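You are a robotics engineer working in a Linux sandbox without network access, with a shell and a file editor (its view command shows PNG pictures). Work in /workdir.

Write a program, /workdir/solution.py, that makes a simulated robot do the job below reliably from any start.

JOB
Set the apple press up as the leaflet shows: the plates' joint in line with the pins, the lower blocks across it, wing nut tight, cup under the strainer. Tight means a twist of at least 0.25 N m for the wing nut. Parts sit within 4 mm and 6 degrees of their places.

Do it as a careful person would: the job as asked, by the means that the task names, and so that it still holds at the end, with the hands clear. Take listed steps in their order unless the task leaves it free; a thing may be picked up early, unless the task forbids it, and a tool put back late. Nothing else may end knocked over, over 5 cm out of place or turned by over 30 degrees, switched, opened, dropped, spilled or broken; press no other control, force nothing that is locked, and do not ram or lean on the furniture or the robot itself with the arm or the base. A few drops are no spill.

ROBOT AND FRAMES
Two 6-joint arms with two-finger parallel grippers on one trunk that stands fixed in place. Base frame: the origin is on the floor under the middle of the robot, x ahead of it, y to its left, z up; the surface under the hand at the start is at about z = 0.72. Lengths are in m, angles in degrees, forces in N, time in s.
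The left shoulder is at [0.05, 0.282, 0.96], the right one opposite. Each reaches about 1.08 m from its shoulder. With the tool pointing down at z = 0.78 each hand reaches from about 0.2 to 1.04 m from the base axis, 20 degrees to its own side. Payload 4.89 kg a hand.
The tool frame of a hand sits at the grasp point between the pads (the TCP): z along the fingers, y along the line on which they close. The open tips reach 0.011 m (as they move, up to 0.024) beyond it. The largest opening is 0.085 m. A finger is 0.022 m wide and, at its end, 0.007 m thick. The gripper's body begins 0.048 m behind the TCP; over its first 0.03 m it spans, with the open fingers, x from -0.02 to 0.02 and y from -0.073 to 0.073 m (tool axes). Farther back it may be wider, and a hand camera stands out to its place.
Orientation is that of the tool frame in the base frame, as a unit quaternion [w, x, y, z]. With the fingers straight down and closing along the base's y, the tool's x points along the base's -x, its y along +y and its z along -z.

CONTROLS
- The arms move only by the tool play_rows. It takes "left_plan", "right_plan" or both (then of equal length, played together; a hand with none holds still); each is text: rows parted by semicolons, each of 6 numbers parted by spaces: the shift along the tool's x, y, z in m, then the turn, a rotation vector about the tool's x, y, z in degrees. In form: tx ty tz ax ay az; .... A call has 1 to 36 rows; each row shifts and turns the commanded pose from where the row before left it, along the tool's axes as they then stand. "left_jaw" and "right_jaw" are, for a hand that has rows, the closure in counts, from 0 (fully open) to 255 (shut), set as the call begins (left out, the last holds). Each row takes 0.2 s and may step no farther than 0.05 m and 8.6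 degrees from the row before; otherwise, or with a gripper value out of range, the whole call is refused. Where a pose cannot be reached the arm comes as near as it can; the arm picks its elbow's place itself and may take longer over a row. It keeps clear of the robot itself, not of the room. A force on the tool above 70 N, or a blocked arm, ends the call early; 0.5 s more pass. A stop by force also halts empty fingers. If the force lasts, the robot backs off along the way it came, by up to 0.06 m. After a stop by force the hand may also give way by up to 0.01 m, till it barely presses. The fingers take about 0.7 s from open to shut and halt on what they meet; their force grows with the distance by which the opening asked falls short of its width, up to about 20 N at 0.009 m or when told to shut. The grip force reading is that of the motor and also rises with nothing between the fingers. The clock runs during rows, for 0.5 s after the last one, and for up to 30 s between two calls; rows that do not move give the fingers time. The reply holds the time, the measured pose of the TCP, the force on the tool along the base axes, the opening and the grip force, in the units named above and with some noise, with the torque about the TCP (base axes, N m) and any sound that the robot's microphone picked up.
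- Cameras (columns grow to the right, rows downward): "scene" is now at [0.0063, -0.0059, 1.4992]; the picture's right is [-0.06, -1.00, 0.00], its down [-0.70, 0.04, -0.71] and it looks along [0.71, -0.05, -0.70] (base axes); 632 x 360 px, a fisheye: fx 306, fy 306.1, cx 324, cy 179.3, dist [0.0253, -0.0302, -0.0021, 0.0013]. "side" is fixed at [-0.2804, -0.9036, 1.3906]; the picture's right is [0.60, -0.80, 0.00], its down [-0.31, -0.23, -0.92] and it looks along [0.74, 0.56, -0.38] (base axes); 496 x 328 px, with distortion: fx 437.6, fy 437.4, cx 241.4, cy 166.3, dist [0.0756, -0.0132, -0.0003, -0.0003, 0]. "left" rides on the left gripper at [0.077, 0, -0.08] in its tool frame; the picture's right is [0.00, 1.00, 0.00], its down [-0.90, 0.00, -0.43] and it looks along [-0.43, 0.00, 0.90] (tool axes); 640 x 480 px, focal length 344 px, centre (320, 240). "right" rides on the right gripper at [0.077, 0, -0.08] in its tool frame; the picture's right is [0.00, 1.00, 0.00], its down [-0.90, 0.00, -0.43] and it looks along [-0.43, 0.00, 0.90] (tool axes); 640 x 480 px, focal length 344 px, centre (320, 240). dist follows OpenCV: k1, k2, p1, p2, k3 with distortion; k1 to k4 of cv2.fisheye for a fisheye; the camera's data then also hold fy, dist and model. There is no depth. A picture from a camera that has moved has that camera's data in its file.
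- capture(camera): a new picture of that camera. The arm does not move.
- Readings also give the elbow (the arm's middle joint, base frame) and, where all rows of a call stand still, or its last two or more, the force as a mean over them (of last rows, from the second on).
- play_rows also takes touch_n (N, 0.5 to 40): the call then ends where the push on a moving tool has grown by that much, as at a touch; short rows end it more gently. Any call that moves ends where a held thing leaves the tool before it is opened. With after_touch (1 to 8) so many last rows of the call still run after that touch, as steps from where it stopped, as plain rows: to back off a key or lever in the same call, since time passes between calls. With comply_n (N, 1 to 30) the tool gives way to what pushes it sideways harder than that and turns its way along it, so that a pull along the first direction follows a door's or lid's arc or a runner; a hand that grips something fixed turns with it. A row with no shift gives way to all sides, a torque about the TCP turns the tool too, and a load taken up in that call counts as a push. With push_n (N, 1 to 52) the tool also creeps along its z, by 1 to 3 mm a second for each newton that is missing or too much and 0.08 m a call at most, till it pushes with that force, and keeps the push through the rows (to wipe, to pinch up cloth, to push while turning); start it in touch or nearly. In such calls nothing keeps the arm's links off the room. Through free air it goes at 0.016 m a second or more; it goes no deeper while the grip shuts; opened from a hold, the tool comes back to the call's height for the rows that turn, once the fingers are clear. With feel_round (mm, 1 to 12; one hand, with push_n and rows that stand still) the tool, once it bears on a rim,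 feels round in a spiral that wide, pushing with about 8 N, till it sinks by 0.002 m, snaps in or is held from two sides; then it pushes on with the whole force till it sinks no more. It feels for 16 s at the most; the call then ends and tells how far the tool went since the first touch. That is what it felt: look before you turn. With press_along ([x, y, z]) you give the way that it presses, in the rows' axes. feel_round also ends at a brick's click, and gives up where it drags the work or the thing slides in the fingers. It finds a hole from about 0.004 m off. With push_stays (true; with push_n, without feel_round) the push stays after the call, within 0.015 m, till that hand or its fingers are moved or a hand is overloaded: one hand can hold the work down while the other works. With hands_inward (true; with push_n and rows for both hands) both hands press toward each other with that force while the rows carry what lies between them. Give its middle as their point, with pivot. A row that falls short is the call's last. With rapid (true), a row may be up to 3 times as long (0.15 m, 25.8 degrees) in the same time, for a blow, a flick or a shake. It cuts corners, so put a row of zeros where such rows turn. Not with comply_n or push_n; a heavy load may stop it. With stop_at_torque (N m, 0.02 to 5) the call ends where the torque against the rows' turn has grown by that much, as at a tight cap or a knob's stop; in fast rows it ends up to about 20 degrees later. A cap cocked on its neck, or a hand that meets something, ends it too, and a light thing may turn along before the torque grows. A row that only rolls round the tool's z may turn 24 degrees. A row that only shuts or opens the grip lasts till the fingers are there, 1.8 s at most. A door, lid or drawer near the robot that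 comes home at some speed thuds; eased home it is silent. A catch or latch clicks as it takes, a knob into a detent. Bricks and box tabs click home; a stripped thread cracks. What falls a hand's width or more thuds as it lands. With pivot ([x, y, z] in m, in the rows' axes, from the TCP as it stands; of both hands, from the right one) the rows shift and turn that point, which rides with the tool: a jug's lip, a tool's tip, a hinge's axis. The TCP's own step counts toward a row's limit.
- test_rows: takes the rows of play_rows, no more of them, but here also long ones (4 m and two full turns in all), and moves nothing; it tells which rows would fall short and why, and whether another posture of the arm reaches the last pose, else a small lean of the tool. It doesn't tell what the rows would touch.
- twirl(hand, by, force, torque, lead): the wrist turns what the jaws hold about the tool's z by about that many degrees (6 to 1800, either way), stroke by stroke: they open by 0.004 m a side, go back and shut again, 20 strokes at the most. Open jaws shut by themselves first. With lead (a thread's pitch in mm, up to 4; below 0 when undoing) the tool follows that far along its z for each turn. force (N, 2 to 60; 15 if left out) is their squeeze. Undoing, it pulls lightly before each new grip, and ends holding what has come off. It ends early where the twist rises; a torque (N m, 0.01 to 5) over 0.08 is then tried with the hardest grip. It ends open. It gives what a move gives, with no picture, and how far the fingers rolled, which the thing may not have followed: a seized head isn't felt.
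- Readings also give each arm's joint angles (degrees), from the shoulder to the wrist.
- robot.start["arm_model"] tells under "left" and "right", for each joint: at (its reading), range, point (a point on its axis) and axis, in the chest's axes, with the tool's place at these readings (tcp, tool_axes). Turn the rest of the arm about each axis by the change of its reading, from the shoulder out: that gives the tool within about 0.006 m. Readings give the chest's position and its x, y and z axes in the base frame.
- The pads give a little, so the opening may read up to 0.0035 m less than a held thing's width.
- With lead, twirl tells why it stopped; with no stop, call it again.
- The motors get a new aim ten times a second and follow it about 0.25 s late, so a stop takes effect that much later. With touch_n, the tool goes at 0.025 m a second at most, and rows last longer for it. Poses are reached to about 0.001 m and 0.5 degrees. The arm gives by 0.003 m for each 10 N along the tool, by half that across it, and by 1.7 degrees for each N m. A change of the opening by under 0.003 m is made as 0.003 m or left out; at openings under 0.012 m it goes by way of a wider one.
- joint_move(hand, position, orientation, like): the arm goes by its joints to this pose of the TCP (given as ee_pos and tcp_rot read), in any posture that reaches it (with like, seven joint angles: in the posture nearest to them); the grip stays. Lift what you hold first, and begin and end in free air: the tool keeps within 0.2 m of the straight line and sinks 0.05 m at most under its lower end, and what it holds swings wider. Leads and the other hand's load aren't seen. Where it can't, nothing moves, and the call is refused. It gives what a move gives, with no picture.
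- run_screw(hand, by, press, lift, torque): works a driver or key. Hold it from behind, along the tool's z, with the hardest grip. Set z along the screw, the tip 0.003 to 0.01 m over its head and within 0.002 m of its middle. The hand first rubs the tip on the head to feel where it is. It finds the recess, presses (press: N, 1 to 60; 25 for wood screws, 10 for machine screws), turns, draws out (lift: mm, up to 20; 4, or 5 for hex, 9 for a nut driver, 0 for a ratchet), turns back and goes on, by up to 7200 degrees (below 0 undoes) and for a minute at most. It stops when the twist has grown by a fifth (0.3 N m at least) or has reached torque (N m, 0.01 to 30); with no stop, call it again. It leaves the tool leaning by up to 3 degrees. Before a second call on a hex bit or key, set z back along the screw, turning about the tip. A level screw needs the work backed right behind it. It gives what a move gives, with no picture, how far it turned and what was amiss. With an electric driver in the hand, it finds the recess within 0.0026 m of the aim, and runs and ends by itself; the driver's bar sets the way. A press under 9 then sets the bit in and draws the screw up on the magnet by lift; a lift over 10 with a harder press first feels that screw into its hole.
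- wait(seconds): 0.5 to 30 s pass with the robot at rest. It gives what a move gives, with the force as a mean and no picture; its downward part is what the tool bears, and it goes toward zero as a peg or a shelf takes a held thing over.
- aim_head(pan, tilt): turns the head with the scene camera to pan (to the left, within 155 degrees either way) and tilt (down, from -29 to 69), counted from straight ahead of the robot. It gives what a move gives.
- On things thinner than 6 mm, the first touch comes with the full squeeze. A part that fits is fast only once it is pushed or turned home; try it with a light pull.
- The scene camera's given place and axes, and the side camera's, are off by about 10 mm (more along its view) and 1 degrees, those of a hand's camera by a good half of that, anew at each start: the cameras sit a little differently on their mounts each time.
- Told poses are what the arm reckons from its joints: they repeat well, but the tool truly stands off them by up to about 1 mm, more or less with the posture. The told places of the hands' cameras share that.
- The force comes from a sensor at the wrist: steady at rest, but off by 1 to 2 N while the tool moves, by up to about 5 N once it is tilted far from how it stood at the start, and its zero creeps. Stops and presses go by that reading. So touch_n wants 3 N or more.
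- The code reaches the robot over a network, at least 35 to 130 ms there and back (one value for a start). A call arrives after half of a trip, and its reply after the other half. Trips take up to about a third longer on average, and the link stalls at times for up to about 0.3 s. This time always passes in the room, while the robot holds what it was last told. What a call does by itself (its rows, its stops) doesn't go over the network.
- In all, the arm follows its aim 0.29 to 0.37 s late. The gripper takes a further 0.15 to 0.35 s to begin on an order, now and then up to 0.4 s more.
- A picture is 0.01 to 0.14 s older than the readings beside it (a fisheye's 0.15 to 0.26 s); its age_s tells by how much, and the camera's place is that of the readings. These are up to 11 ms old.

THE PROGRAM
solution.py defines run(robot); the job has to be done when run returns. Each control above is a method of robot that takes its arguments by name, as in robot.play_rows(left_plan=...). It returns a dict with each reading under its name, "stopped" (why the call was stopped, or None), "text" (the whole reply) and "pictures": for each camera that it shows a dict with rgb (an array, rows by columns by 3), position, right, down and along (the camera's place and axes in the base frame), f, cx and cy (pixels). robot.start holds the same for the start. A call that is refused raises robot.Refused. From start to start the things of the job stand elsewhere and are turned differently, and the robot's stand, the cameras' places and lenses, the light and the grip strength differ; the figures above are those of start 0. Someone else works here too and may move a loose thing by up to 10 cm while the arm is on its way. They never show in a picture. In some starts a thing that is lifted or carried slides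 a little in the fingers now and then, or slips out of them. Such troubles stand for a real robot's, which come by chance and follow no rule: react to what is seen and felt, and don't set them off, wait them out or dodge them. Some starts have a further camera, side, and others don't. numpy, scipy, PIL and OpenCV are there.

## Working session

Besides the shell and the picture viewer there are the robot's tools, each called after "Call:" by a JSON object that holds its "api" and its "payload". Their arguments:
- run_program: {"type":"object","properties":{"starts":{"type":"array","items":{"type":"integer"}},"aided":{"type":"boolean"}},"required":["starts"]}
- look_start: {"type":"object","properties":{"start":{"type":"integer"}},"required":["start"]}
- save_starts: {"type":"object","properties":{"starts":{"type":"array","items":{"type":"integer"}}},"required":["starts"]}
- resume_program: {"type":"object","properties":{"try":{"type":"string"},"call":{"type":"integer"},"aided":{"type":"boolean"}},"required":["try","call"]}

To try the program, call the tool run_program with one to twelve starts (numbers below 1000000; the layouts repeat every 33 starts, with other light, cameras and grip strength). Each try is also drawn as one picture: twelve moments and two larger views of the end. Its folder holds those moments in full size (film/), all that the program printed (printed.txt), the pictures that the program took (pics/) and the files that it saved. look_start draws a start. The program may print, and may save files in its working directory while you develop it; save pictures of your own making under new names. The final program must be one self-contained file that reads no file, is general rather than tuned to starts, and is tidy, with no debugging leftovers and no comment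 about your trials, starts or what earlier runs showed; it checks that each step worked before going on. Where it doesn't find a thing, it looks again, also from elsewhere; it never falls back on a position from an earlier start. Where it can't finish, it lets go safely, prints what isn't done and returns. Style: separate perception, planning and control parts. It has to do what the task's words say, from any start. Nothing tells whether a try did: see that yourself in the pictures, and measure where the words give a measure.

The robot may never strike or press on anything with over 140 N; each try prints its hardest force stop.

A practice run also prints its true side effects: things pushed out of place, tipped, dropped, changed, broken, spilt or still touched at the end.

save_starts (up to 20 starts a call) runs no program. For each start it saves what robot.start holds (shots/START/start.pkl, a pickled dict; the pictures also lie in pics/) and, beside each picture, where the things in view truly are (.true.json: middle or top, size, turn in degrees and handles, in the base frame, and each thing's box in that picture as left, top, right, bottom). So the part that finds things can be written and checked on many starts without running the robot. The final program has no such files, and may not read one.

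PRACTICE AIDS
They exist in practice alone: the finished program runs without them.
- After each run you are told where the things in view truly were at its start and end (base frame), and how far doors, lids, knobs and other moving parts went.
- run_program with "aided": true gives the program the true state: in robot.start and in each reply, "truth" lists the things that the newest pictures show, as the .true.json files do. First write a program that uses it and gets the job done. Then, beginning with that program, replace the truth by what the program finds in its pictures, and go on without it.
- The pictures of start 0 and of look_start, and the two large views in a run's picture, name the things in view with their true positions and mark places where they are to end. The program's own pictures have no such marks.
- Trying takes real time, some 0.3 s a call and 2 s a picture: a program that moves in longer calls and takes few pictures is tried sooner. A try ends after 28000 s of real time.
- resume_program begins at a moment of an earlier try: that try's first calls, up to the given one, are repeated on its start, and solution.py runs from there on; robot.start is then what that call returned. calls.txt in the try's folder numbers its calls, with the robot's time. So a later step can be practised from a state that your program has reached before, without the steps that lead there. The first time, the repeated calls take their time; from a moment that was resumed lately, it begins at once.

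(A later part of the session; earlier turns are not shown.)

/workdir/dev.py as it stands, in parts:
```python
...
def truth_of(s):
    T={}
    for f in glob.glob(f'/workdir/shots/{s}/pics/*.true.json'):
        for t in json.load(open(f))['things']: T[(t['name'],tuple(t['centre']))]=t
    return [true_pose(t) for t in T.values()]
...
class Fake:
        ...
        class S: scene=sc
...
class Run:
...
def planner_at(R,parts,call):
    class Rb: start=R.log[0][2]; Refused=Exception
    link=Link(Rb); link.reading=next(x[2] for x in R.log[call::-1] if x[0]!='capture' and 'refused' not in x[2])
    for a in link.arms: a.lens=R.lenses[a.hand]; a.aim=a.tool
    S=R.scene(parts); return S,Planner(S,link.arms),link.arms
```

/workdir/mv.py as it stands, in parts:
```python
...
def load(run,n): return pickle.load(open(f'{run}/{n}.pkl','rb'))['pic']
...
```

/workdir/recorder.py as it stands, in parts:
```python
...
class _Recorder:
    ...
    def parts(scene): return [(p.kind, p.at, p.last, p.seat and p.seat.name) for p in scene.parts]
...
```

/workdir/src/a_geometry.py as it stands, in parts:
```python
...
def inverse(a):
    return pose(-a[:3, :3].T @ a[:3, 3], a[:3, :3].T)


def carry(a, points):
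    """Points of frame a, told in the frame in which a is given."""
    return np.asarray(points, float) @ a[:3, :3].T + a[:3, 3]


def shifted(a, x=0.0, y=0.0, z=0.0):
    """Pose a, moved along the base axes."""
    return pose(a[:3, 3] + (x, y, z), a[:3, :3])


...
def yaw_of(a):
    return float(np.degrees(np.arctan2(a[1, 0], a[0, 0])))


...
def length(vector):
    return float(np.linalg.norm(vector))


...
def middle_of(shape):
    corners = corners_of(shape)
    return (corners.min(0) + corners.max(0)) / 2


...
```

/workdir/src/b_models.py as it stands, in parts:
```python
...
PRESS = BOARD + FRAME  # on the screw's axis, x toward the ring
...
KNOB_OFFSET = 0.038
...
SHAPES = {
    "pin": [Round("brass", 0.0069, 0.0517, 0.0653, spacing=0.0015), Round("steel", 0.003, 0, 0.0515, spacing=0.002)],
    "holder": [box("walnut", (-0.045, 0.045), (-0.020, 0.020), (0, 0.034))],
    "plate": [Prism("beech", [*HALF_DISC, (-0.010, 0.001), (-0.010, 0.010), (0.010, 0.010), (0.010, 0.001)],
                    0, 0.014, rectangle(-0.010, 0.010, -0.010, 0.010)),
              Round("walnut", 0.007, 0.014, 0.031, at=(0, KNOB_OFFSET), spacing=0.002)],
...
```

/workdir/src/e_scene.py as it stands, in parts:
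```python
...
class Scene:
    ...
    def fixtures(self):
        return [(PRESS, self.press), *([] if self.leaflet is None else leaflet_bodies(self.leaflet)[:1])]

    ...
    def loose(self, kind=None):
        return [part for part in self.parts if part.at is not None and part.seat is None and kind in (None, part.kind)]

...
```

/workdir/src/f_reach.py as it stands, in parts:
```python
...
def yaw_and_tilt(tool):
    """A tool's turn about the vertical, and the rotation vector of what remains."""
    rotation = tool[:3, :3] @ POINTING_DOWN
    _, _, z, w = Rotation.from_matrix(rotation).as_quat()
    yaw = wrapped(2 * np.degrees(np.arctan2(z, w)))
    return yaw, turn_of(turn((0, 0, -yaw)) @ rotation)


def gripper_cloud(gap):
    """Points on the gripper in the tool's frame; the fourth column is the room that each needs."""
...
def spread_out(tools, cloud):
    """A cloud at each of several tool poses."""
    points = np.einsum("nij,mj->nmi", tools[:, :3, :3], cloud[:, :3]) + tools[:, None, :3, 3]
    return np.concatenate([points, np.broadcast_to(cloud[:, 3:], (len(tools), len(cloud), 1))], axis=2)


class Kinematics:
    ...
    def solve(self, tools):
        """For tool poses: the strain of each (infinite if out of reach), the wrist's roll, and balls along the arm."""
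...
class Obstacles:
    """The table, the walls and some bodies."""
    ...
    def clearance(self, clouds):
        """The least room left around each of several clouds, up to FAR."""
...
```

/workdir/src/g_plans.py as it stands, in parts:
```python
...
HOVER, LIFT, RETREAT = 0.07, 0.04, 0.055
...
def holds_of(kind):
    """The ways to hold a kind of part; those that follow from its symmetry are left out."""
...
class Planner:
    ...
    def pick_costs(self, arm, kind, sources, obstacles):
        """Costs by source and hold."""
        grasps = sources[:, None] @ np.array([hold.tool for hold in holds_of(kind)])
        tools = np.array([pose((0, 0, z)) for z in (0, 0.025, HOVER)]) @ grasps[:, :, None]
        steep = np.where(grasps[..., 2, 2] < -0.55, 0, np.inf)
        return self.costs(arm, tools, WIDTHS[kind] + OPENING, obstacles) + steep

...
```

```bash
cd /workdir && cat dev.py recorder.py build.py tmp/s2.py tmp/b1.py
```

```text
import numpy; numpy.set_printoptions(suppress=True,linewidth=200)
import glob,pickle,sys,json,time
exec(''.join(open(f).read() for f in sorted(glob.glob('/workdir/src/*.py'))))
def loadv(run,n,hand,mount=np.eye(4),white=None,gap=.0852):
    d=pickle.load(open(f'/workdir/runs/{run}/{n}.pkl','rb'))
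    return View(d['pic'],Lens(mount,white),d.get('gap',gap))
def overlay(view,traces,sc=2,crop=None,g=.7):
    im=(255*(view.rgb/255.)**g).astype(np.uint8)[:,:,::-1]
    im=cv2.resize(im,None,fx=sc,fy=sc,interpolation=cv2.INTER_CUBIC)
    P=[]
    for t in traces:
        if t.view is not view or not len(t.points): continue
        _,w=t.matches(np.zeros(len(t.points)),1.2)
        for p,ww,o in zip(t.pixels,w,t.outline):
            q=((p+.5)*sc-.5).round().astype(int); P.append(q)
            cv2.circle(im,tuple(map(int,q)),1,(0,255,0) if ww>.4 else ((255,0,255) if o else (255,255,0)),-1)
    if crop is not None and P:
        c=(np.min(P,0)+np.max(P,0))//2 if len(crop)==2 else np.array(crop[2:])*sc
        x=int(np.clip(c[0]-crop[0]//2,0,im.shape[1]-crop[0])); y=int(np.clip(c[1]-crop[1]//2,0,im.shape[0]-crop[1]))
        im=im[y:y+crop[1],x:x+crop[0]]
    return im[::-1,::-1]
def grid(ims,cols,out,sc=1):
    ims=list(ims)
    while len(ims)%cols: ims.append(ims[0]*0)
    g=np.vstack([np.hstack(ims[i:i+cols]) for i in range(0,len(ims),cols)])
    if sc!=1:g=cv2.resize(g,None,fx=sc,fy=sc,interpolation=cv2.INTER_CUBIC if sc>1 else cv2.INTER_AREA)
    cv2.imwrite(out,g)
def edge_report(views,stage,x,context=(),span=5,bi=None):
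    """per-edge offsets (mm) that would suit the pictures: (level, z)"""
    rows={}
    for v in views:
        cam,bodies=stage(x,v); im=v.image
        others=[b for b in v.fingers() if not any(b[0] is s for s,_ in bodies)]
        for k,b in enumerate(bodies):
            if bi is not None and k not in bi: continue
            t=Trace(v,im,cam,b,[*bodies,*context,*others],span)
            if not len(t.points): continue
            M=inverse(cam)@b[1]
            for (si,ej) in set(map(tuple,t.source)):
                m=(t.source==(si,ej)).all(1); sol=b[0][si]; P=t.points
                if isinstance(sol,Round):
                    d1=np.c_[unit(P[:,:2]-sol.at),np.zeros(len(P))]; d2=np.tile([0,0,1.],(len(P),1)); 
                    lab=f'r={length(P[m][0,:2]-sol.at)*1e3:.1f} z={P[m][0,2]*1e3:.1f}' if ej<len(sol.rims) else 'flank'
                    key=(si,lab)
                else:
                    e=sol.rims[ej]; tg=e[1][0]
                    d1=np.tile([tg[1],-tg[0],0] if abs(tg[2])<.5 else [1,0,0.],(len(P),1)); d2=np.tile([0,0,1.] if abs(tg[2])<.5 else [0,1.,0],(len(P),1))
                    key=(si,f'{(e[0].mean(0)*1e3).round(1)}'+(' vert' if abs(tg[2])>.5 else ''))
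                J=np.array([((v.pixels(carry(M,P+1e-3*d))-t.pixels)*t.normals).sum(1) for d in (d1,d2)]).T
                rows.setdefault(key,[]).append((J[m],t.steps[m],t.strengths[m]))
    for key in sorted(rows):
        J,S,W=(np.vstack(c) for c in zip(*rows[key])); d=np.zeros(2)
        if len(J)<12: continue
        for w in np.geomspace(span/2,.7,12):
            L=W*np.exp(-.5*((S-(J@d)[:,None])/w)**2); b=L.argmax(1); i=np.arange(len(J)); wt=L[i,b]
            H=(J.T*wt)@J+np.eye(2)*.5; d=np.linalg.solve(H,(J.T*wt)@S[i,b])
        print(int(key[0]),key[1],'n',len(J),'d',d.round(2),'sd',np.sqrt(np.diag(np.linalg.inv(H))).round(2),'sup',wt.mean().round(2))
KIND={'basket pin':'pin','half plate':'plate','oak block':'block','iron pressure disc':'disc','brass washer':'washer','little strainer':'strainer','green enamel cup':'cup','wing nut':'nut','pin holder':'holder','leaflet':'leaflet'}
def true_pose(t):
    k=KIND[t['name']]; T=upright(*t['centre'][:2],t['foot_top_z'][0],t['yaw'])
    return k,(T@upright(0,-.0325) if k=='plate' else T)
def truth_of(s):
    T={}
    for f in glob.glob(f'/workdir/shots/{s}/pics/*.true.json'):
        for t in json.load(open(f))['things']: T[(t['name'],tuple(t['centre']))]=t
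    return [true_pose(t) for t in T.values()]
def startv(s,h):
    d=pickle.load(open(f'/workdir/shots/{s}/start.pkl','rb')); return View(d['pictures'][h],Lens(),d.get(h+'_finger_gap'))
class Diverged(BaseException): pass
def load_log(run):
    d=glob.glob(f'/workdir/runs/{run}*')[0]
    return pickle.load(open(d+'/log.pkl','rb'))
def thaw(r):
    r=dict(r); r['pictures']={c:{**p,'rgb':cv2.imdecode(p['rgb'],1)} for c,p in r['pictures'].items()}; return r
class Replay:
    class Refused(Exception): pass
    def __init__(s,run,until=None):
        s.log=load_log(run); s.i=0; s.start=thaw(s.log[0][2]); s.until=until or len(s.log)
    def __getattr__(s,name):
        def call(**a):
            s.i+=1
            if s.i>=s.until: raise Diverged('end')
            n,args,r=s.log[s.i]
            if n!=name: raise Diverged(f'{s.i}: {name} instead of {n}')
            if 'refused' in r: raise s.Refused(r['refused'])
            return thaw(r)
        return call
def log_views(log,lenses=None):
    """(index, view, truth) of all hand pictures"""
    lenses=lenses or {h:Lens() for h in ('left','right','scene')}; last=log[0][2]; out=[]
    for i,(n,a,r) in enumerate(log):
        if n=='capture':
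            h=a['camera']; v=View(thaw(r)['pictures'][h],lenses[h],last.get(h+'_finger_gap')); v.hand=h; v.index=i; v.truth=r.get('truth'); out.append(v)
        elif 'refused' not in r: last=r
    return out,lenses
class Fake:
    """a robot without a world, to try plans"""
    class Refused(Exception): pass
    def __init__(s,st):
        s.start=pickle.load(open(f'/workdir/shots/{st}/start.pkl','rb')); s.r=dict(s.start); s.rows=0; s.calls=0
    def play_rows(s,**a):
        s.r=dict(s.r); s.calls+=1
        for h in ('left','right'):
            if h+'_plan' in a:
                T=pose(s.r[h+'_ee_pos'],Rotation.from_quat(np.roll(s.r[h+'_tcp_rot'],-1)).as_matrix())
                for row in a[h+'_plan'].split(';'):
                    v=np.array(row.split(),float); assert length(v[:3])<=.05 and length(v[3:])<=8.6; T=T@pose(v[:3],v[3:]); s.rows+=1
                s.r[h+'_ee_pos']=T[:3,3]; s.r[h+'_tcp_rot']=np.roll(Rotation.from_matrix(T[:3,:3]).as_quat(),1)
                if h+'_jaw' in a: s.r[h+'_finger_gap']=.085-a[h+'_jaw']*.000333
        return s.r
    def wait(s,**a): return s.r
    def capture(s,camera): return s.start
def true_parts(views):
    """latest truth of each thing over views"""
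    T={}
    for v in views:
        for t in v.truth or []:
            if t['name'] in KIND: T[(t['name'],tuple(np.round(t['centre'],3)))]=t
    return [true_pose(t) for t in T.values()]
def err_of(kind,at,truth):
    c=[T for k,T in truth if k==kind]
    if not c: return None
    T=min(c,key=lambda T:length(T[:3,3]-at[:3,3]))
    return np.r_[(at[:3,3]-T[:3,3])*1e3,wrapped(yaw_of(at)-yaw_of(T),PERIODS[kind]) if kind in PERIODS else 0]
def stock_offline(run,until=None):
    """redo take_stock's perception on the logged views"""
    L=load_log(run)[:until]; V,lenses=log_views(L); 
    _,press=find_press([View(thaw(L[0][2])['pictures']['scene'],lenses['scene'])]); sc=Scene(press)
    hands=list(dict.fromkeys(v.hand for v in V if v.hand!='scene')); views=[]
    for i,h in enumerate(hands):
        own=[v for v in V if v.hand==h]
        class A: lens=lenses[h]; hand=h
        class S: scene=sc
        p=Scout.calibrate(S,A,own)
        if i: lenses[h].drift=sc.press@inverse(p); print('drift',((p[:3,3]-sc.press[:3,3])*1e3).round(2),round(yaw_of(lenses[h].drift),2))
        else: sc.press=p
        views+=own
    return sc,views,[v for v in V if v.hand=='scene'],true_parts(V)
def crop_at(view,point,traces=(),half=40,sc=4):
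    p=view.pixels(carry(inverse(view.camera),point))
    return overlay(view,traces,sc,(2*half*sc,2*half*sc,int(p[0]),int(p[1])))
def show_fit(views,kind,at,context=(),half=40,sc=4):
    out=[]
    for v in views:
        b=(SHAPES[kind],at); t=Trace(v,v.image,v.camera,b,[b,*context,*v.fingers()],2.5)
        out.append(crop_at(v,carry(at,middle_of(SHAPES[kind])),[t],half,sc))
    return out
def calibrated_views(run):
    L=load_log(run)
    import io,contextlib
    n=int([l for l in open(glob.glob(f'/workdir/runs/{run}*')[0]+'/printed.txt') if l.split()[1:2] in(['left'],['right'])][1].split()[0][1:-1])+1
    with contextlib.redirect_stdout(io.StringIO()): sc,views,ov,truth=stock_offline(run,n)
    V,_=log_views(L,{**{v.hand:v.lens for v in views},'scene':ov[0].lens})
    return sc,{v.index:v for v in V},L
class Run:
    def __init__(s,run):
        s.dir=glob.glob(f'/workdir/runs/{run}*')[0]; s.name=s.dir.split('/')[-1]; s.log=pickle.load(open(s.dir+'/log.pkl','rb'))
        d=pickle.load(open(s.dir+'/events.pkl','rb')); s.events,s.press,s.leaflet=d['events'],d['press'],d['leaflet']
        s.lenses={h:Lens(*v) for h,v in d['lenses'].items()}; s.lenses['scene']=Lens()
    def view(s,i):
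        n,a,r=s.log[i]; h=a['camera']; last=next(x[2] for x in s.log[i::-1] if x[0]!='capture' and 'refused' not in x[2])
        v=View(thaw(r)['pictures'][h],s.lenses[h],last.get(h+'_finger_gap')); v.hand,v.index,v.truth=h,i,r.get('truth'); return v
    def scene(s,parts):
        S=Scene(s.press); S.leaflet=s.leaflet; seats={x.name:x for st in STEPS for x in st}
        for p,(k,at,last,seat) in zip(S.parts,parts): p.at,p.last,p.seat=at,last,seats.get(seat)
        return S
    def of(s,what): return [e for e in s.events if e['what']==what]
NAME={v:k for k,v in KIND.items()}
def true_near(view,kind,point):
    c=[t for t in view.truth or [] if t['name']==NAME[kind]]
    return min(c,key=lambda t:length(np.array(t['centre'])-point)) if c else None
def planner_at(R,parts,call):
    class Rb: start=R.log[0][2]; Refused=Exception
    link=Link(Rb); link.reading=next(x[2] for x in R.log[call::-1] if x[0]!='capture' and 'refused' not in x[2])
    for a in link.arms: a.lens=R.lenses[a.hand]; a.aim=a.tool
    S=R.scene(parts); return S,Planner(S,link.arms),link.arms
# ---- development recorder ----
import pickle as _pickle, time as _time, traceback as _tb, builtins as _bi
class _Recorder:
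    def __init__(s, robot):
        s.robot, s.start, s.Refused, s.log, s.truth = robot, robot.start, robot.Refused, [], None
        s.keep('start', {}, robot.start)
    def keep(s, name, args, reply):
        r = dict(reply)
        r['pictures'] = {c: {**p, 'rgb': cv2.imencode('.png', p['rgb'], [cv2.IMWRITE_PNG_COMPRESSION, 1])[1]} for c, p in (reply.get('pictures') or {}).items()}
        s.log.append((name, args, r))
    def __getattr__(s, name):
        def call(**args):
            if len(s.log) > _LIMIT: raise RuntimeError('dev abort')
            try:
                reply = getattr(s.robot, name)(**args)
            except s.Refused as e:
                s.log.append((name, args, {'refused': str(e)})); raise
            s.keep(name, args, reply)
            return reply
        return call
_run, _LIMIT, _AGAIN = run, 900, 7
def run(robot):
    rec = _Recorder(robot); t0 = _time.time(); again = []; events = []; out = open('debug.txt', 'w'); G = globals(); state = {}
    def say(*a):
        _bi.print(f'[{len(rec.log)-1}]', *a, file=out, flush=True)
        if str(a[0])[:1].isupper(): _bi.print(f'[{len(rec.log)-1}]', *a)
        if str(a[0]).startswith('Trying'):
            again.append(1)
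            if len(again) >= _AGAIN: raise RuntimeError('dev abort')
    G['print'] = say
    def parts(scene): return [(p.kind, p.at, p.last, p.seat and p.seat.name) for p in scene.parts]
    def wrap(owner, name, note):
        old = owner[name] if isinstance(owner, dict) else getattr(owner, name)
        def new(*a, **k):
            e = dict(what=name, call=len(rec.log) - 1, parts=parts(state['scene']) if 'scene' in state else None, **note(*a, **k)); events.append(e)
            r = old(*a, **k)
            e['end'], e['after'] = len(rec.log) - 1, parts(state['scene']) if 'scene' in state else None
            if isinstance(r, (np.ndarray, bool)): e['result'] = r
            return r
        owner.__setitem__(name, new) if isinstance(owner, dict) else setattr(owner, name, new)
    look = Arm.look
    def indexed(self):
        view = look(self); view.index = len(rec.log) - 1; return view
    Arm.look = indexed
    wrap(Scout, 'take_stock', lambda self: state.update(scene=self.scene, arms=self.arms) or {})
    wrap(G, 'sight_held', lambda view, kind, held, contact, *a: dict(index=view.index, kind=kind, held=held, contact=contact))
    wrap(Fitter, 'take', lambda self, plan: dict(kind=plan.part.kind, hand=plan.arm.hand, source=plan.source, tool=plan.hold.tool, seat=plan.seat.name))
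    wrap(Fitter, 'leave', lambda self, plan, held, *a: dict(kind=plan.part.kind, goal=plan.goal, held=held, stroke=plan.seat.stroke, seat=plan.seat.name))
    wrap(Scene, 'detect', lambda self, views, area, doubted=(), **k: dict(views=[v.index for v in views], area=(area.frame, area.size, area.cell), doubted=[self.parts.index(p) for p in doubted]))
    try:
        _run(rec)
    except Exception as e:
        _bi.print(_tb.format_exc(), file=out); _bi.print('CRASH', repr(e))
    finally:
        _pickle.dump(rec.log, open('log.pkl', 'wb'))
        if 'scene' in state:
            _pickle.dump(dict(events=events, press=state['scene'].press, leaflet=state['scene'].leaflet,
                              lenses={a.hand: (a.lens.mount, a.lens.drift, a.lens.white) for a in state['arms']}), open('events.pkl', 'wb'))
        say('wall', round(_time.time() - t0), 'cpu', round(_time.process_time())); out.close()
"""python build.py [final] : concatenates src into solution.py, with the recorder unless final"""
import glob,sys
src='\n\n'.join(open(f).read().rstrip('\n')+'\n' for f in sorted(glob.glob('/workdir/src/*.py')))
if 'final' not in sys.argv: src+='\n\n'+open('/workdir/recorder.py').read()
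open('/workdir/solution.py','w').write(src)
compile(src,'solution.py','exec'); print(len(src.splitlines()),'lines')
"""plans of a whole job on true layouts"""
import sys; sys.path.insert(0,'/workdir')
from dev import *
R=pickle.load(open('/workdir/tmp/rough.pkl','rb'))
def world(st):
    rob=Fake(st); link=Link(rob); Scout.spot_press=lambda self:R[st][0]
    sc=Scout(link); S=sc.scene; S.leaflet=R[st][1] if st not in(13,20) else None
    for k,T in truth_of(st):
        if k!='leaflet' and S.missing(k): S.missing(k)[0].at=T
    pins=S.loose('pin')
    if len(pins)==2 and S.missing('holder'): S.missing('holder')[0].at=upright(*(pins[0].at+pins[1].at)[:2,3]/2,.72,bearing((pins[0].at-pins[1].at)[:2,3]))
    for a in sc.arms: sc.park(a)
    return sc
if __name__=='__main__':
  for st in map(int,sys.argv[1:]):
    sc=world(st); S=sc.scene; f=Fitter(sc); out=[]; t=time.time()
    for seats in STEPS:
        for _ in range(5):
            op=f.open_seats(seats); k=seats[0].kind
            if not op: break
            if not S.loose(k): out.append(k+':none'); break
            p=sc.planner.next_carry(S.loose(k),op)
            if p is None: out.append(k.upper()+':NOWAY'); S.loose(k)[0].at,S.loose(k)[0].seat=S.press@op[0].at,op[0]; continue
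            for a in sc.arms: a.aim=sc.planner.homes[a]
            p.arm.aim=shifted(p.goal@p.hold.tool,z=.055) if not p.seat.covered else stations(p.seat,S.press,p.goal,p.way)[0]@p.hold.tool
            p.part.at=p.goal; p.part.seat=p.seat if p.seat in seats else None
            out.append(f"{k[:3]}{'' if p.seat in seats else '>>'}{p.arm.hand[0].upper()}{180-lean_of(p.hold.tool):.0f}:{p.cost:.1f}")
        if seats[0].stroke: out.append('crank'+str([None if (c:=sc.planner.crank(a,[q for q in S.parts if q.kind=='nut'][0])) is None else int(c[1]) for a in sc.arms]))
    print(st,f'{time.time()-t:.0f}s',*out,flush=True)
import sys; sys.path.insert(0,'/workdir')
from dev import *
R=Run('021_start2'); e=R.events[-1]; S,P,arms=planner_at(R,e['after'],e['end'])
part=S.loose('plate')[0]; print((inverse(S.press)@part.at)[:3,3],yaw_of(inverse(S.press)@part.at),(inverse(S.press)@S.leaflet)[:3,3],yaw_of(inverse(S.press)@S.leaflet))
H=holds_of('plate')
for a in arms:
    c0=P.pick_costs(a,'plate',part.at[None],None)[0]; c=P.pick_costs(a,'plate',part.at[None],P.obstacles(a,part))[0]
    print(a.hand,np.isfinite(c0).sum(),np.isfinite(c).sum())
    for k in np.argsort(c)[:8]:
        if np.isfinite(c[k]):
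            g=part.at@H[k].tool; y,t=yaw_and_tilt(g)
            print('  ',round(c[k],2),round(y),t.round(),P.travel(a,P.homes[a],shifted(g,z=HOVER),.027) is not None)
st=P.staged(part,[STEPS[1][1]]); print(len(st),[P.passable(o) for o in st[:10]])
```

```bash
cd /workdir && ls runs | tail -12 && ls runs/021_start2 runs/021_start2/film && ls tmp | head -100
```

```text
016_start1
017_start1
018_start1
019_start0
019_start22
019_start26
020_start0
020_start1
021_start1
021_start2
021_start5
021_start7
runs/021_start2:
calls.txt
debug.txt
events.pkl
film
film.png
log.pkl
pics
printed.txt
solution.py

runs/021_start2/film:
00_0s.png
01_18s.png
02_37s.png
03_55s.png
04_78s.png
05_99s.png
06_118s.png
07_155s.png
08_185s.png
09_232s.png
10_273s.png
11_303s.png
a.png
b.png
b1.py
c.png
c.py
d1.py
d2.py
f1.py
f2.py
f3.py
f4.py
g.py
h1.py
h2.py
h3.py
h4.py
l.py
m0.png
m1.png
m2.png
mont.py
mount1.pkl
mount2.pkl
p1.py
p2.py
rect.py
rerec.py
rough.pkl
s1.py
s2.log
s2.py
s3.py
s4.py
tr.py
tr2.py
tri.py
```

View /workdir/start0/pics/000_scene.png

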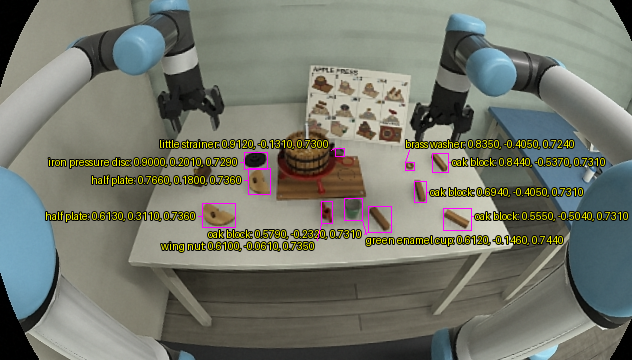

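```bash
cd /workdir && cat > tmp/b2.py <<'EOF'
import sys; sys.path.insert(0,'/workdir')
from dev import *
R=Run('021_start2'); e=R.events[-1]; S,P,arms=planner_at(R,e['after'],e['end'])
part=S.loose('plate')[0]; print('press',S.press[:3,3],yaw_of(S.press),'plate',part.at[:3,3],yaw_of(part.at), 'knob',carry(inverse(S.press)@part.at,(0,KNOB_OFFSET,0)))
H=holds_of('plate')
names={}
for p in S.parts:
    if p.at is not None and p is not part: names[f'{p.kind}{S.parts.index(p)}']=p.body
names['leaf']=S.fixtures()[1]
for i,s in enumerate(PRESS): names[f'press{i}']=([s],S.press)
for a in arms:
    c0=P.pick_costs(a,'plate',part.at[None],None)[0]
    rows=[]
    for k in np.flatnonzero(np.isfinite(c0)):
        g=part.at@H[k].tool; tools=np.array([shifted(g,z=z) for z in (0,.025,HOVER)])
        cl=spread_out(tools,gripper_cloud(.027)); balls=a.kinematics.solve(tools)[2]
        out={}
        for n,b in names.items():
            o=Obstacles(S.press,[b])
            for w,c in (('g',cl),('b',balls)):
                v=o.clearance(c).min()
                if v<=0: out[n+w]=round(v*1e3,1)
        y,t=yaw_and_tilt(g); rows.append((min(out.values(),default=0),round(c0[k],1),round(y),t.round(),out))
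    rows.sort(key=lambda r:-r[0])
    print(a.hand); [print('  ',*r) for r in rows[:10]]
EOF
python tmp/b2.py
```

```text
press [ 0.7369063  -0.00460639  0.72070793] -90.02534295174202 plate [0.90729867 0.02308883 0.72044173] 143.69812526056742 knob [ 0.0028639   0.14789614 -0.00027359]
left
   -2.4 0.3 -96 [ -0. -55.  -0.] {'holder0g': np.float64(-2.1), 'pin1g': np.float64(-2.1), 'pin2g': np.float64(-2.1), 'plate3g': np.float64(-2.1), 'block5g': np.float64(-2.1), 'block6g': np.float64(-2.1), 'block7g': np.float64(-2.1), 'block8g': np.float64(-2.1), 'disc9g': np.float64(-2.1), 'washer10g': np.float64(-2.1), 'nut11g': np.float64(-2.1), 'strainer12g': np.float64(-2.1), 'cup13g': np.float64(-2.1), 'leafg': np.float64(-2.1), 'press0g': np.float64(-2.1), 'press1g': np.float64(-2.1), 'press2g': np.float64(-2.1), 'press3g': np.float64(-2.1), 'press4g': np.float64(-2.1), 'press5g': np.float64(-2.4), 'press6g': np.float64(-2.1), 'press7g': np.float64(-2.1), 'press8g': np.float64(-2.1), 'press9g': np.float64(-2.1), 'press10g': np.float64(-2.1), 'press11g': np.float64(-2.1), 'press12g': np.float64(-2.1), 'press13g': np.float64(-2.1), 'press14g': np.float64(-2.1), 'press15g': np.float64(-2.1), 'press16g': np.float64(-2.1), 'press17g': np.float64(-2.1), 'press18g': np.float64(-2.1)}
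   -5.5 0.3 -96 [ -0. -30.  -0.] {'press5g': np.float64(-5.5), 'press6g': np.float64(-4.2)}
   -6.0 2.3 84 [ 0. 12. -0.] {'press5g': np.float64(-5.4), 'press6g': np.float64(-6.0), 'press9g': np.float64(-5.5), 'press10g': np.float64(-4.4), 'press11g': np.float64(-3.1)}
   -6.1 0.6 84 [ 0. 25. -0.] {'press5g': np.float64(-6.1), 'press6g': np.float64(-4.8), 'press10g': np.float64(-0.5), 'press11g': np.float64(-0.6)}
   -6.2 0.2 -81 [ -0. -55.   0.] {'holder0g': np.float64(-2.1), 'pin1g': np.float64(-2.1), 'pin2g': np.float64(-2.1), 'plate3g': np.float64(-2.1), 'block5g': np.float64(-2.1), 'block6g': np.float64(-2.1), 'block7g': np.float64(-2.1), 'block8g': np.float64(-2.1), 'disc9g': np.float64(-2.1), 'washer10g': np.float64(-2.1), 'nut11g': np.float64(-2.1), 'strainer12g': np.float64(-2.1), 'cup13g': np.float64(-2.1), 'leafg': np.float64(-2.1), 'press0g': np.float64(-2.1), 'press1g': np.float64(-2.1), 'press2g': np.float64(-2.1), 'press3g': np.float64(-2.1), 'press4g': np.float64(-2.1), 'press5g': np.float64(-4.7), 'press6g': np.float64(-6.2), 'press7g': np.float64(-2.1), 'press8g': np.float64(-2.1), 'press9g': np.float64(-2.1), 'press10g': np.float64(-2.1), 'press11g': np.float64(-2.1), 'press12g': np.float64(-2.1), 'press13g': np.float64(-2.1), 'press14g': np.float64(-2.1), 'press15g': np.float64(-2.1), 'press16g': np.float64(-2.1), 'press17g': np.float64(-2.1), 'press18g': np.float64(-2.1)}
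   -6.2 0.4 -66 [ -0. -10.   0.] {'plate3g': np.float64(-1.0), 'press5g': np.float64(-6.2), 'press6g': np.float64(-6.1), 'press9g': np.float64(-6.0), 'press10g': np.float64(-5.6), 'press11g': np.float64(-5.7), 'press12g': np.float64(-4.7)}
   -6.4 0.7 114 [ 0. 12.  0.] {'plate3g': np.float64(-2.1), 'press5g': np.float64(-6.4), 'press6g': np.float64(-6.0), 'press9g': np.float64(-6.0), 'press10g': np.float64(-4.0), 'press11g': np.float64(-4.1), 'press12g': np.float64(-5.9)}
   -6.5 0.3 -96 [ -0. -48.  -0.] {'press5g': np.float64(-6.5), 'press6g': np.float64(-2.1)}
   -6.7 0.3 -96 [ -0. -40.  -0.] {'press5g': np.float64(-5.9), 'press6g': np.float64(-6.7)}
   -6.7 0.2 -81 [ -0. -48.  -0.] {'press5g': np.float64(-4.2), 'press6g': np.float64(-6.7), 'press9g': np.float64(-1.6), 'press11g': np.float64(-2.2)}
right
   -1.1 0.3 99 [  0. -48.  -0.] {'press2g': np.float64(-0.7), 'press5g': np.float64(-1.1)}
   -3.6 0.5 -81 [-0. 25. -0.] {'press5g': np.float64(-3.1), 'press6g': np.float64(-3.6)}
   -5.0 0.7 99 [  0. -20.   0.] {'press2g': np.float64(-0.7), 'press5g': np.float64(-5.0), 'press6g': np.float64(-4.7), 'press10g': np.float64(-0.1)}
   -5.5 0.9 -141 [-0. 12. -0.] {'press5g': np.float64(-4.9), 'press6g': np.float64(-2.5), 'press9g': np.float64(-1.6), 'press10g': np.float64(-3.2), 'press11g': np.float64(-0.7), 'press13b': np.float64(-5.5), 'press14b': np.float64(-3.9)}
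   -5.9 0.3 99 [  0. -55.  -0.] {'holder0g': np.float64(-2.2), 'pin1g': np.float64(-2.2), 'pin2g': np.float64(-2.2), 'plate3g': np.float64(-2.2), 'block5g': np.float64(-2.2), 'block6g': np.float64(-2.2), 'block7g': np.float64(-2.2), 'block8g': np.float64(-2.2), 'disc9g': np.float64(-2.2), 'washer10g': np.float64(-2.2), 'nut11g': np.float64(-2.2), 'strainer12g': np.float64(-2.2), 'cup13g': np.float64(-2.2), 'leafg': np.float64(-2.2), 'leafb': np.float64(-5.9), 'press0g': np.float64(-2.2), 'press1g': np.float64(-2.2), 'press2g': np.float64(-2.2), 'press3g': np.float64(-2.2), 'press4g': np.float64(-2.2), 'press5g': np.float64(-2.2), 'press6g': np.float64(-2.2), 'press7g': np.float64(-2.2), 'press8g': np.float64(-2.2), 'press9g': np.float64(-2.2), 'press10g': np.float64(-2.2), 'press11g': np.float64(-2.2), 'press12g': np.float64(-2.2), 'press13g': np.float64(-2.2), 'press14g': np.float64(-2.2), 'press15g': np.float64(-2.2), 'press16g': np.float64(-2.2), 'press17g': np.float64(-2.2), 'press18g': np.float64(-2.2)}
   -6.3 0.3 99 [  0. -40.   0.] {'press5g': np.float64(-6.3), 'press6g': np.float64(-3.2)}
   -6.6 0.4 -96 [-0. 25. -0.] {'press2g': np.float64(-2.4), 'press5g': np.float64(-5.1), 'press6g': np.float64(-5.9), 'press9g': np.float64(-6.6), 'press10g': np.float64(-4.8), 'press11g': np.float64(-4.8)}
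   -6.7 0.7 -126 [-0. 12.  0.] {'plate3g': np.float64(-1.1), 'press5g': np.float64(-4.8), 'press6g': np.float64(-6.0), 'press9g': np.float64(-6.7), 'press10g': np.float64(-4.3), 'press11g': np.float64(-0.3), 'press12g': np.float64(-4.1)}
   -6.7 1.6 -81 [-0. 12. -0.] {'press5g': np.float64(-6.7), 'press6g': np.float64(-6.0), 'press9g': np.float64(-3.7), 'press10g': np.float64(-4.8), 'press11g': np.float64(-3.2)}
   -6.8 0.2 69 [  0. -10.   0.] {'plate3g': np.float64(-0.2), 'press5g': np.float64(-4.4), 'press6g': np.float64(-6.1), 'press9g': np.float64(-6.8), 'press10g': np.float64(-4.2), 'press11g': np.float64(-3.6), 'press12g': np.float64(-4.4)}
```

View /workdir/runs/021_start2/film.png

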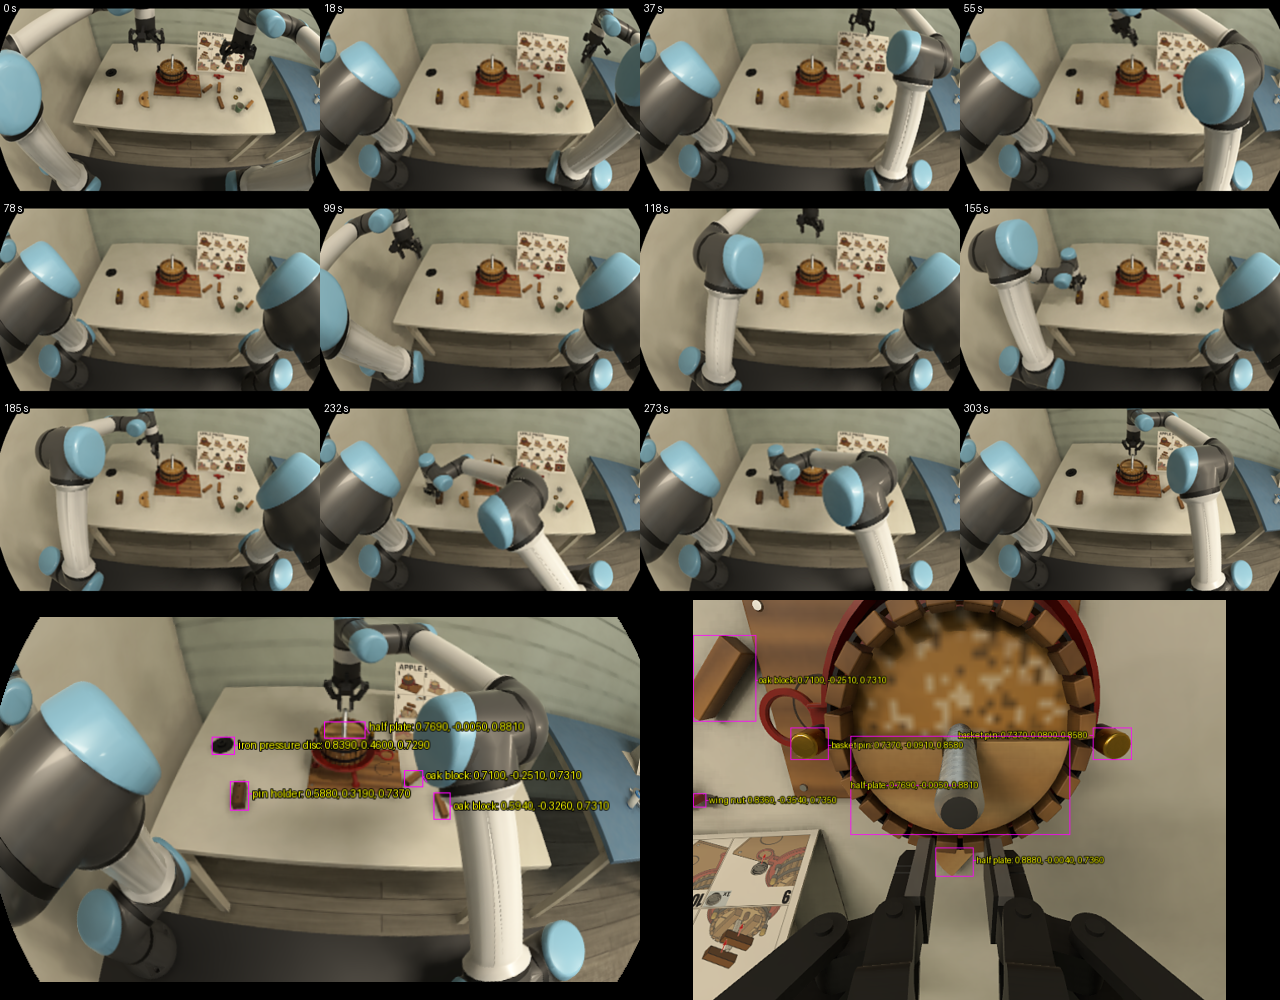

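```bash
cd /workdir && cat > tmp/b3.py <<'EOF'
import sys; sys.path.insert(0,'/workdir')
from dev import *
d=pickle.load(open('/workdir/shots/0/start.pkl','rb'))
print({k:v for k,v in d['arm_model']['left'].items() if k in('range','at')})
R=pickle.load(open('/workdir/tmp/rough.pkl','rb'))
rows=[]
for st in range(33):
    P=R[st][0]; print(st,P[:2,3].round(3),round(yaw_of(P)),end=' | ')
    T=truth_of(st); 
    for k,t in T:
        l=inverse(P)@t; c=carry(l,middle_of(SHAPES[k])) if k!='leaflet' else l[:3,3]
        if k!='leaflet' and np.hypot(*c[:2])<0.2: print(k,c[:2].round(3),end=' ')
    print(len(T))
EOF
python tmp/b3.py; (python tmp/s2.py $(seq 0 2 32) > tmp/s2a.log 2>&1 &) ; (python tmp/s2.py $(seq 1 2 31) > tmp/s2b.log 2>&1 &)
```

```text
{'at': [4.27, 1.41, 0.0, 90.18, 91.67, 89.98, 4.35], 'range': [[-170.0, 170.0], [-95.0, 112.0], [0.0, 0.0], [2.0, 164.0], [-66.0, 273.0], [-170.0, 170.0], [-175.0, 175.0]]}
0 [0.804 0.   ] -90 | plate [-0.18  -0.038] strainer [0.131 0.108] 13
1 [0.692 0.048] -90 | plate [-0.18  -0.037] 15
2 [0.732 0.   ] -90 | plate [0.004 0.156] 14
3 [0.828 0.   ] -90 | plate [-0.165 -0.043] washer [ 0.069 -0.16 ] 13
4 [0.74 0.  ] -90 | plate [-0.063  0.189] 13
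5 [ 0.9   -0.064] -90 | 13
6 [0.724 0.152] -90 | washer [0.054 0.172] 12
7 [ 0.812 -0.056] -90 | plate [-0.046  0.176] 13
8 [ 0.78 -0.12] -90 | 14
9 [0.78  0.112] -90 | pin [-0.189  0.044] 13
10 [0.772 0.   ] -90 | cup [ 0.087 -0.14 ] 14
11 [ 0.804 -0.12 ] -90 | 13
12 [0.828 0.   ] -90 | 14
13 [0.812 0.064] -90 | block [ 0.06  -0.176] disc [-0.157  0.022] nut [-0.061 -0.159] 14
14 [ 0.78 -0.08] -90 | plate [-0.088  0.176] nut [-0.037 -0.179] 14
15 [ 0.684 -0.088] -90 | plate [-0.17  -0.011] cup [ 0.059 -0.185] 14
16 [0.66  0.032] -90 | 14
17 [0.78  0.064] -90 | plate [-0.185  0.048] 14
18 [ 0.86  -0.064] -90 | 13
19 [ 0.828 -0.072] -90 | 13
20 [0.74 0.24] -90 | washer [0.002 0.158] 14
21 [0.7   0.096] -90 | block [0.102 0.136] 14
22 [0.588 0.52 ] -50 | washer [0.073 0.153] nut [ 0.051 -0.177] 11
23 [ 0.82  -0.016] -90 | 13
24 [0.836 0.096] -90 | cup [ 0.05  -0.187] 13
25 [0.716 0.016] -90 | 13
26 [ 0.86  -0.008] -90 | 14
27 [ 0.844 -0.056] -90 | disc [-0.038  0.179] washer [-0.009 -0.164] 12
28 [ 0.78  -0.032] -90 | plate [-0.153  0.007] 14
29 [ 0.852 -0.056] -90 | plate [-0.168 -0.032] 14
30 [0.796 0.056] -90 | 13
31 [0.78  0.008] -90 | nut [ 0.   -0.18] 13
32 [ 0.828 -0.008] -90 | 13
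```

```bash
cd /workdir && cat > tmp/b2.py <<'EOF'
import sys; sys.path.insert(0,'/workdir')
from dev import *
R=Run('021_start2'); e=R.events[-1]; S,P,arms=planner_at(R,e['after'],e['end'])
part=S.loose('plate')[0]
H=holds_of('plate')
names={}
for i,s in enumerate(PRESS): names[f'p{i}']=([s],S.press)
for a in arms:
    K=a.kinematics; print(K.base,K.offset,K.wrist,K.hand)
    c0=P.pick_costs(a,'plate',part.at[None],None)[0]
    for k in range(len(H)):
        g=part.at@H[k].tool; y,t=yaw_and_tilt(g)
        if abs(y)<135 or length(t)>13: continue
        tools=np.array([shifted(g,z=z) for z in (0,.025,HOVER)])
        cl=spread_out(tools,gripper_cloud(.027)); st,roll,balls=a.kinematics.solve(tools)
        out={}
        for n,b in names.items():
            o=Obstacles(S.press,[b])
            for w,c in (('g',cl),('b',balls)):
                v=o.clearance(c).min()
                if v<=0: out[n+w]=int(v*1e3)
        print(a.hand,round(y),t.round()[1],c0[k].round(1),roll.round()[0],out)
EOF
python tmp/b2.py; cat tmp/s2a.log tmp/s2b.log
```

```text
[0.06   0.42   0.9599] -0.13398511999999996 0.09999512000000003 0.24197913
left 144 12.0 0.9 -162.0 {'p5g': -6, 'p6g': -2, 'p9g': -4, 'p10g': -5, 'p11g': -1, 'p13b': -11, 'p14b': -9}
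left 144 -0.0 inf -163.0 {'p5g': -3, 'p14b': 0}
left 144 -10.0 inf -164.0 {}
left 159 12.0 inf -178.0 {'p5g': -1, 'p9g': -10, 'p10g': -5, 'p11g': -2, 'p12g': -5, 'p13b': -22, 'p14b': -21}
left 159 -0.0 inf -178.0 {'p14b': 0}
left 159 -10.0 inf -178.0 {}
left 174 12.0 1.0 167.0 {'p9g': -10, 'p10g': -3, 'p11g': -5, 'p12g': -5, 'p13b': -33, 'p14b': -33}
left 174 -0.0 inf 167.0 {'p14b': 0}
left 174 -10.0 inf 168.0 {}
left -171 12.0 0.9 151.0 {'p9g': -9, 'p10g': -5, 'p11g': -4, 'p12g': -7, 'p13b': -42, 'p14b': -43}
left -171 -0.0 inf 152.0 {'p14b': 0}
left -171 -10.0 inf 154.0 {}
left -156 12.0 1.0 135.0 {'p5g': -6, 'p9g': -9, 'p10g': -3, 'p11g': -4, 'p12g': -2, 'p13b': -44, 'p14b': -47}
left -156 -0.0 inf 137.0 {'p14b': 0}
left -156 -10.0 inf 139.0 {}
left -141 12.0 2.0 120.0 {'p5g': -4, 'p6g': -2, 'p9g': -1, 'p10g': -3, 'p11g': 0, 'p13b': -39, 'p14b': -43}
left -141 0.0 inf 122.0 {'p5g': -5, 'p6g': -2, 'p14b': 0}
left -141 -10.0 inf 125.0 {}
[ 0.06   -0.42    0.9599] 0.13403167 0.10008348000000004 0.24183441
right 144 12.0 1.0 -123.0 {'p5g': -6, 'p6g': -2, 'p9g': -4, 'p10g': -5, 'p11g': -1, 'p13b': -41, 'p14b': -44}
right 144 -0.0 inf -125.0 {'p5g': -3}
right 144 -10.0 inf -128.0 {}
right 159 12.0 0.7 -139.0 {'p5g': -1, 'p9g': -10, 'p10g': -5, 'p11g': -2, 'p12g': -5, 'p13b': -43, 'p14b': -45}
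right 159 -0.0 inf -140.0 {}
right 159 -10.0 inf -143.0 {}
right 174 12.0 0.8 -155.0 {'p9g': -10, 'p10g': -3, 'p11g': -5, 'p12g': -5, 'p13b': -37, 'p14b': -38}
right 174 -0.0 inf -155.0 {}
right 174 -10.0 inf -157.0 {}
right -171 12.0 inf -170.0 {'p9g': -9, 'p10g': -5, 'p11g': -4, 'p12g': -7, 'p13b': -28, 'p14b': -27}
right -171 -0.0 inf -170.0 {}
right -171 -10.0 inf -171.0 {}
right -156 12.0 inf 174.0 {'p5g': -6, 'p9g': -9, 'p10g': -3, 'p11g': -4, 'p12g': -2, 'p13b': -16, 'p14b': -15}
right -156 -0.0 inf 175.0 {}
right -156 -10.0 inf 175.0 {}
right -141 12.0 0.9 159.0 {'p5g': -4, 'p6g': -2, 'p9g': -1, 'p10g': -3, 'p11g': 0, 'p13b': -5, 'p14b': -3}
right -141 0.0 inf 160.0 {'p5g': -5, 'p6g': -2}
right -141 -10.0 inf 161.0 {}
```

```bash
cd /workdir && sleep 420; cat tmp/s2a.log tmp/s2b.log | sort -n
```

```text
0 40s pinL10:1.4 pinL10:2.0 plaL10:0.3 plaL30:2.5 bloR20:1.8 bloR20:1.7 bloR10:1.1 bloR10:1.5 disL10:0.5 wasR10:1.2 nutR10:1.2 crank[10, 10] strR10:1.9 cupR30:1.4
1 54s pinL12:1.3 pinL10:1.5 plaL10:0.4 plaL0:0.7 bloR20:1.8 bloR20:1.9 bloR0:1.3 bloR0:1.3 disR0:0.2 wasR10:1.3 nutR0:0.4 crank[0, 0] strR0:1.3 cupR30:1.8
2 47s pinL10:1.3 pinL10:1.7 plaL10:0.4 PLATE:NOWAY bloR20:1.7 bloR20:1.7 bloR10:1.0 bloR0:1.3 disL0:0.3 wasR10:1.1 nutR0:0.6 crank[0, 0] strR0:1.4 cupR30:1.7
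3 33s pinL10:1.4 pinL20:2.1 plaL10:0.6 plaL40:3.1 bloR20:1.8 bloR20:1.6 bloR10:1.3 bloR20:1.7 disL10:0.5 wasL10:1.0 nutR10:0.8 crank[18, 18] strR0:1.4 cupR30:1.4
4 49s pinL10:1.4 pinL10:1.6 plaL30:2.3 plaL30:2.5 bloR20:1.9 bloR20:1.9 bloR0:1.2 bloR10:1.4 disR0:0.2 wasR10:1.2 nutR0:0.2 crank[0, 0] strR0:1.4 cupR30:1.4
5 26s pinL20:1.6 pinL40:3.4 plaL30:1.3 plaR48:5.5 bloR20:1.8 bloR20:1.8 bloR10:1.3 bloR40:3.7 disL30:1.1 wasR20:1.7 nutR20:0.6 crank[None, 26] strR10:1.5 cupR30:1.5
6 42s pinL12:1.4 pin:none plaL0:0.5 plaL10:0.5 bloL20:1.7 bloL20:1.8 bloR10:1.2 bloR20:1.4 disL0:0.2 wasL0:2.5 nutR10:0.9 crank[0, 18] strR0:1.4 cupR30:1.6
7 38s pinL10:1.3 pinL20:2.2 plaL12:1.2 PLATE:NOWAY bloR20:1.8 bloR20:1.8 bloR0:1.2 bloR10:1.4 disR0:0.3 wasR10:1.3 nutR10:0.7 crank[18, 10] strR0:1.4 cupR30:1.4
8 45s pinL10:1.2 pinR10:1.7 plaL10:0.5 plaL40:2.8 bloR20:1.8 bloR20:1.6 bloR0:1.3 bloR0:1.2 disL30:1.9 wasR30:4.1 nutR0:0.2 crank[18, 0] strR0:1.3 cupR30:1.5
9 42s pinL10:1.5 pinL12:1.4 plaL0:0.6 plaL40:3.2 bloL20:1.9 bloL20:1.8 bloR10:1.2 bloR20:1.7 disL0:0.2 wasR10:1.7 nutL0:0.5 crank[0, 18] strR0:1.3 cupR30:1.4
10 43s pinL10:1.3 pinL10:1.7 plaL10:0.7 plaL0:0.8 bloR20:1.8 bloR20:1.9 bloR0:1.0 bloR10:1.2 disL30:1.7 wasR10:1.2 nutR0:0.6 crank[10, 10] strR0:1.3 cupR30:1.4
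11 39s pinL10:1.3 pinR20:1.7 plaL10:0.4 pla>>L48:6.1 plaR0:0.8 bloR20:1.7 bloR20:1.7 bloR10:1.1 bloR10:1.3 disL20:0.6 wasR10:1.3 nutR0:0.2 crank[26, 0] strR0:1.4 cupR30:1.4
12 35s pinL10:1.4 pinL20:2.2 plaL0:1.2 plaL48:5.0 bloR20:1.8 bloR20:1.7 bloR10:1.2 bloR20:1.9 disL10:0.5 wasR10:1.2 nutR10:0.5 crank[18, 18] strR0:1.3 cupR30:1.4
13 36s pinL10:1.4 pinL10:1.7 plaL10:0.6 plaL30:2.5 bloR20:1.8 bloR20:1.7 bloR10:1.2 bloR20:1.9 disL10:0.7 wasR10:1.5 nutL10:0.5 crank[10, 18] strR0:1.3 cupR30:1.4
14 47s pinL10:1.2 pinR10:1.7 plaR10:0.3 pla>>L30:4.2 plaR0:1.0 bloR20:1.7 bloR20:1.8 bloR0:1.2 bloR0:1.4 disL10:0.4 wasR10:1.2 nutR10:0.7 crank[18, 0] strR0:1.4 cupR30:1.6
15 51s pinL10:1.3 pinL10:1.6 plaL10:0.4 plaL0:0.8 bloR20:1.7 bloR20:1.7 bloR0:1.2 bloR0:1.4 disL0:0.2 wasR12:1.3 nutR0:0.3 crank[10, 0] strR0:1.3 cupR30:1.6
16 52s pinL12:1.3 pinL10:1.5 plaL10:0.4 plaL0:0.8 bloR20:1.7 bloR20:1.8 bloR0:1.1 bloR0:1.4 disL0:0.3 wasR10:1.1 nutR0:1.6 crank[0, 0] strR0:1.3 cupR30:1.8
17 44s pinL10:1.4 pinL10:1.7 plaL0:0.7 plaL10:1.2 bloL20:1.9 bloL20:2.0 bloR10:1.2 bloR20:1.6 disL20:0.9 wasR10:1.2 nutR10:0.4 crank[0, 18] strR0:1.4 cupR30:1.4
18 33s pinL20:1.4 pinR20:1.9 plaR10:0.4 pla>>L40:6.8 plaR40:3.4 bloR20:1.8 bloR20:1.8 bloR10:1.3 bloR20:2.1 disR10:0.4 wasR10:1.1 nutR10:0.5 crank[26, 18] strR0:1.3 cupR30:1.4
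19 32s pinL10:1.3 pinL30:2.7 plaR10:0.8 plaR40:3.3 bloR20:1.9 bloR20:2.0 bloR0:1.1 bloR10:1.7 disL40:2.0 wasR10:1.2 nutR10:0.4 crank[26, 10] strR0:1.3 cupR30:1.5
21 52s pinL12:1.4 pinL10:1.5 plaL0:0.5 plaL10:1.0 bloR20:1.8 bloR20:2.0 bloR0:1.3 bloR10:1.3 disL0:0.3 wasL10:1.1 nutR0:0.2 crank[0, 10] strR0:1.3 cupR30:1.4
```

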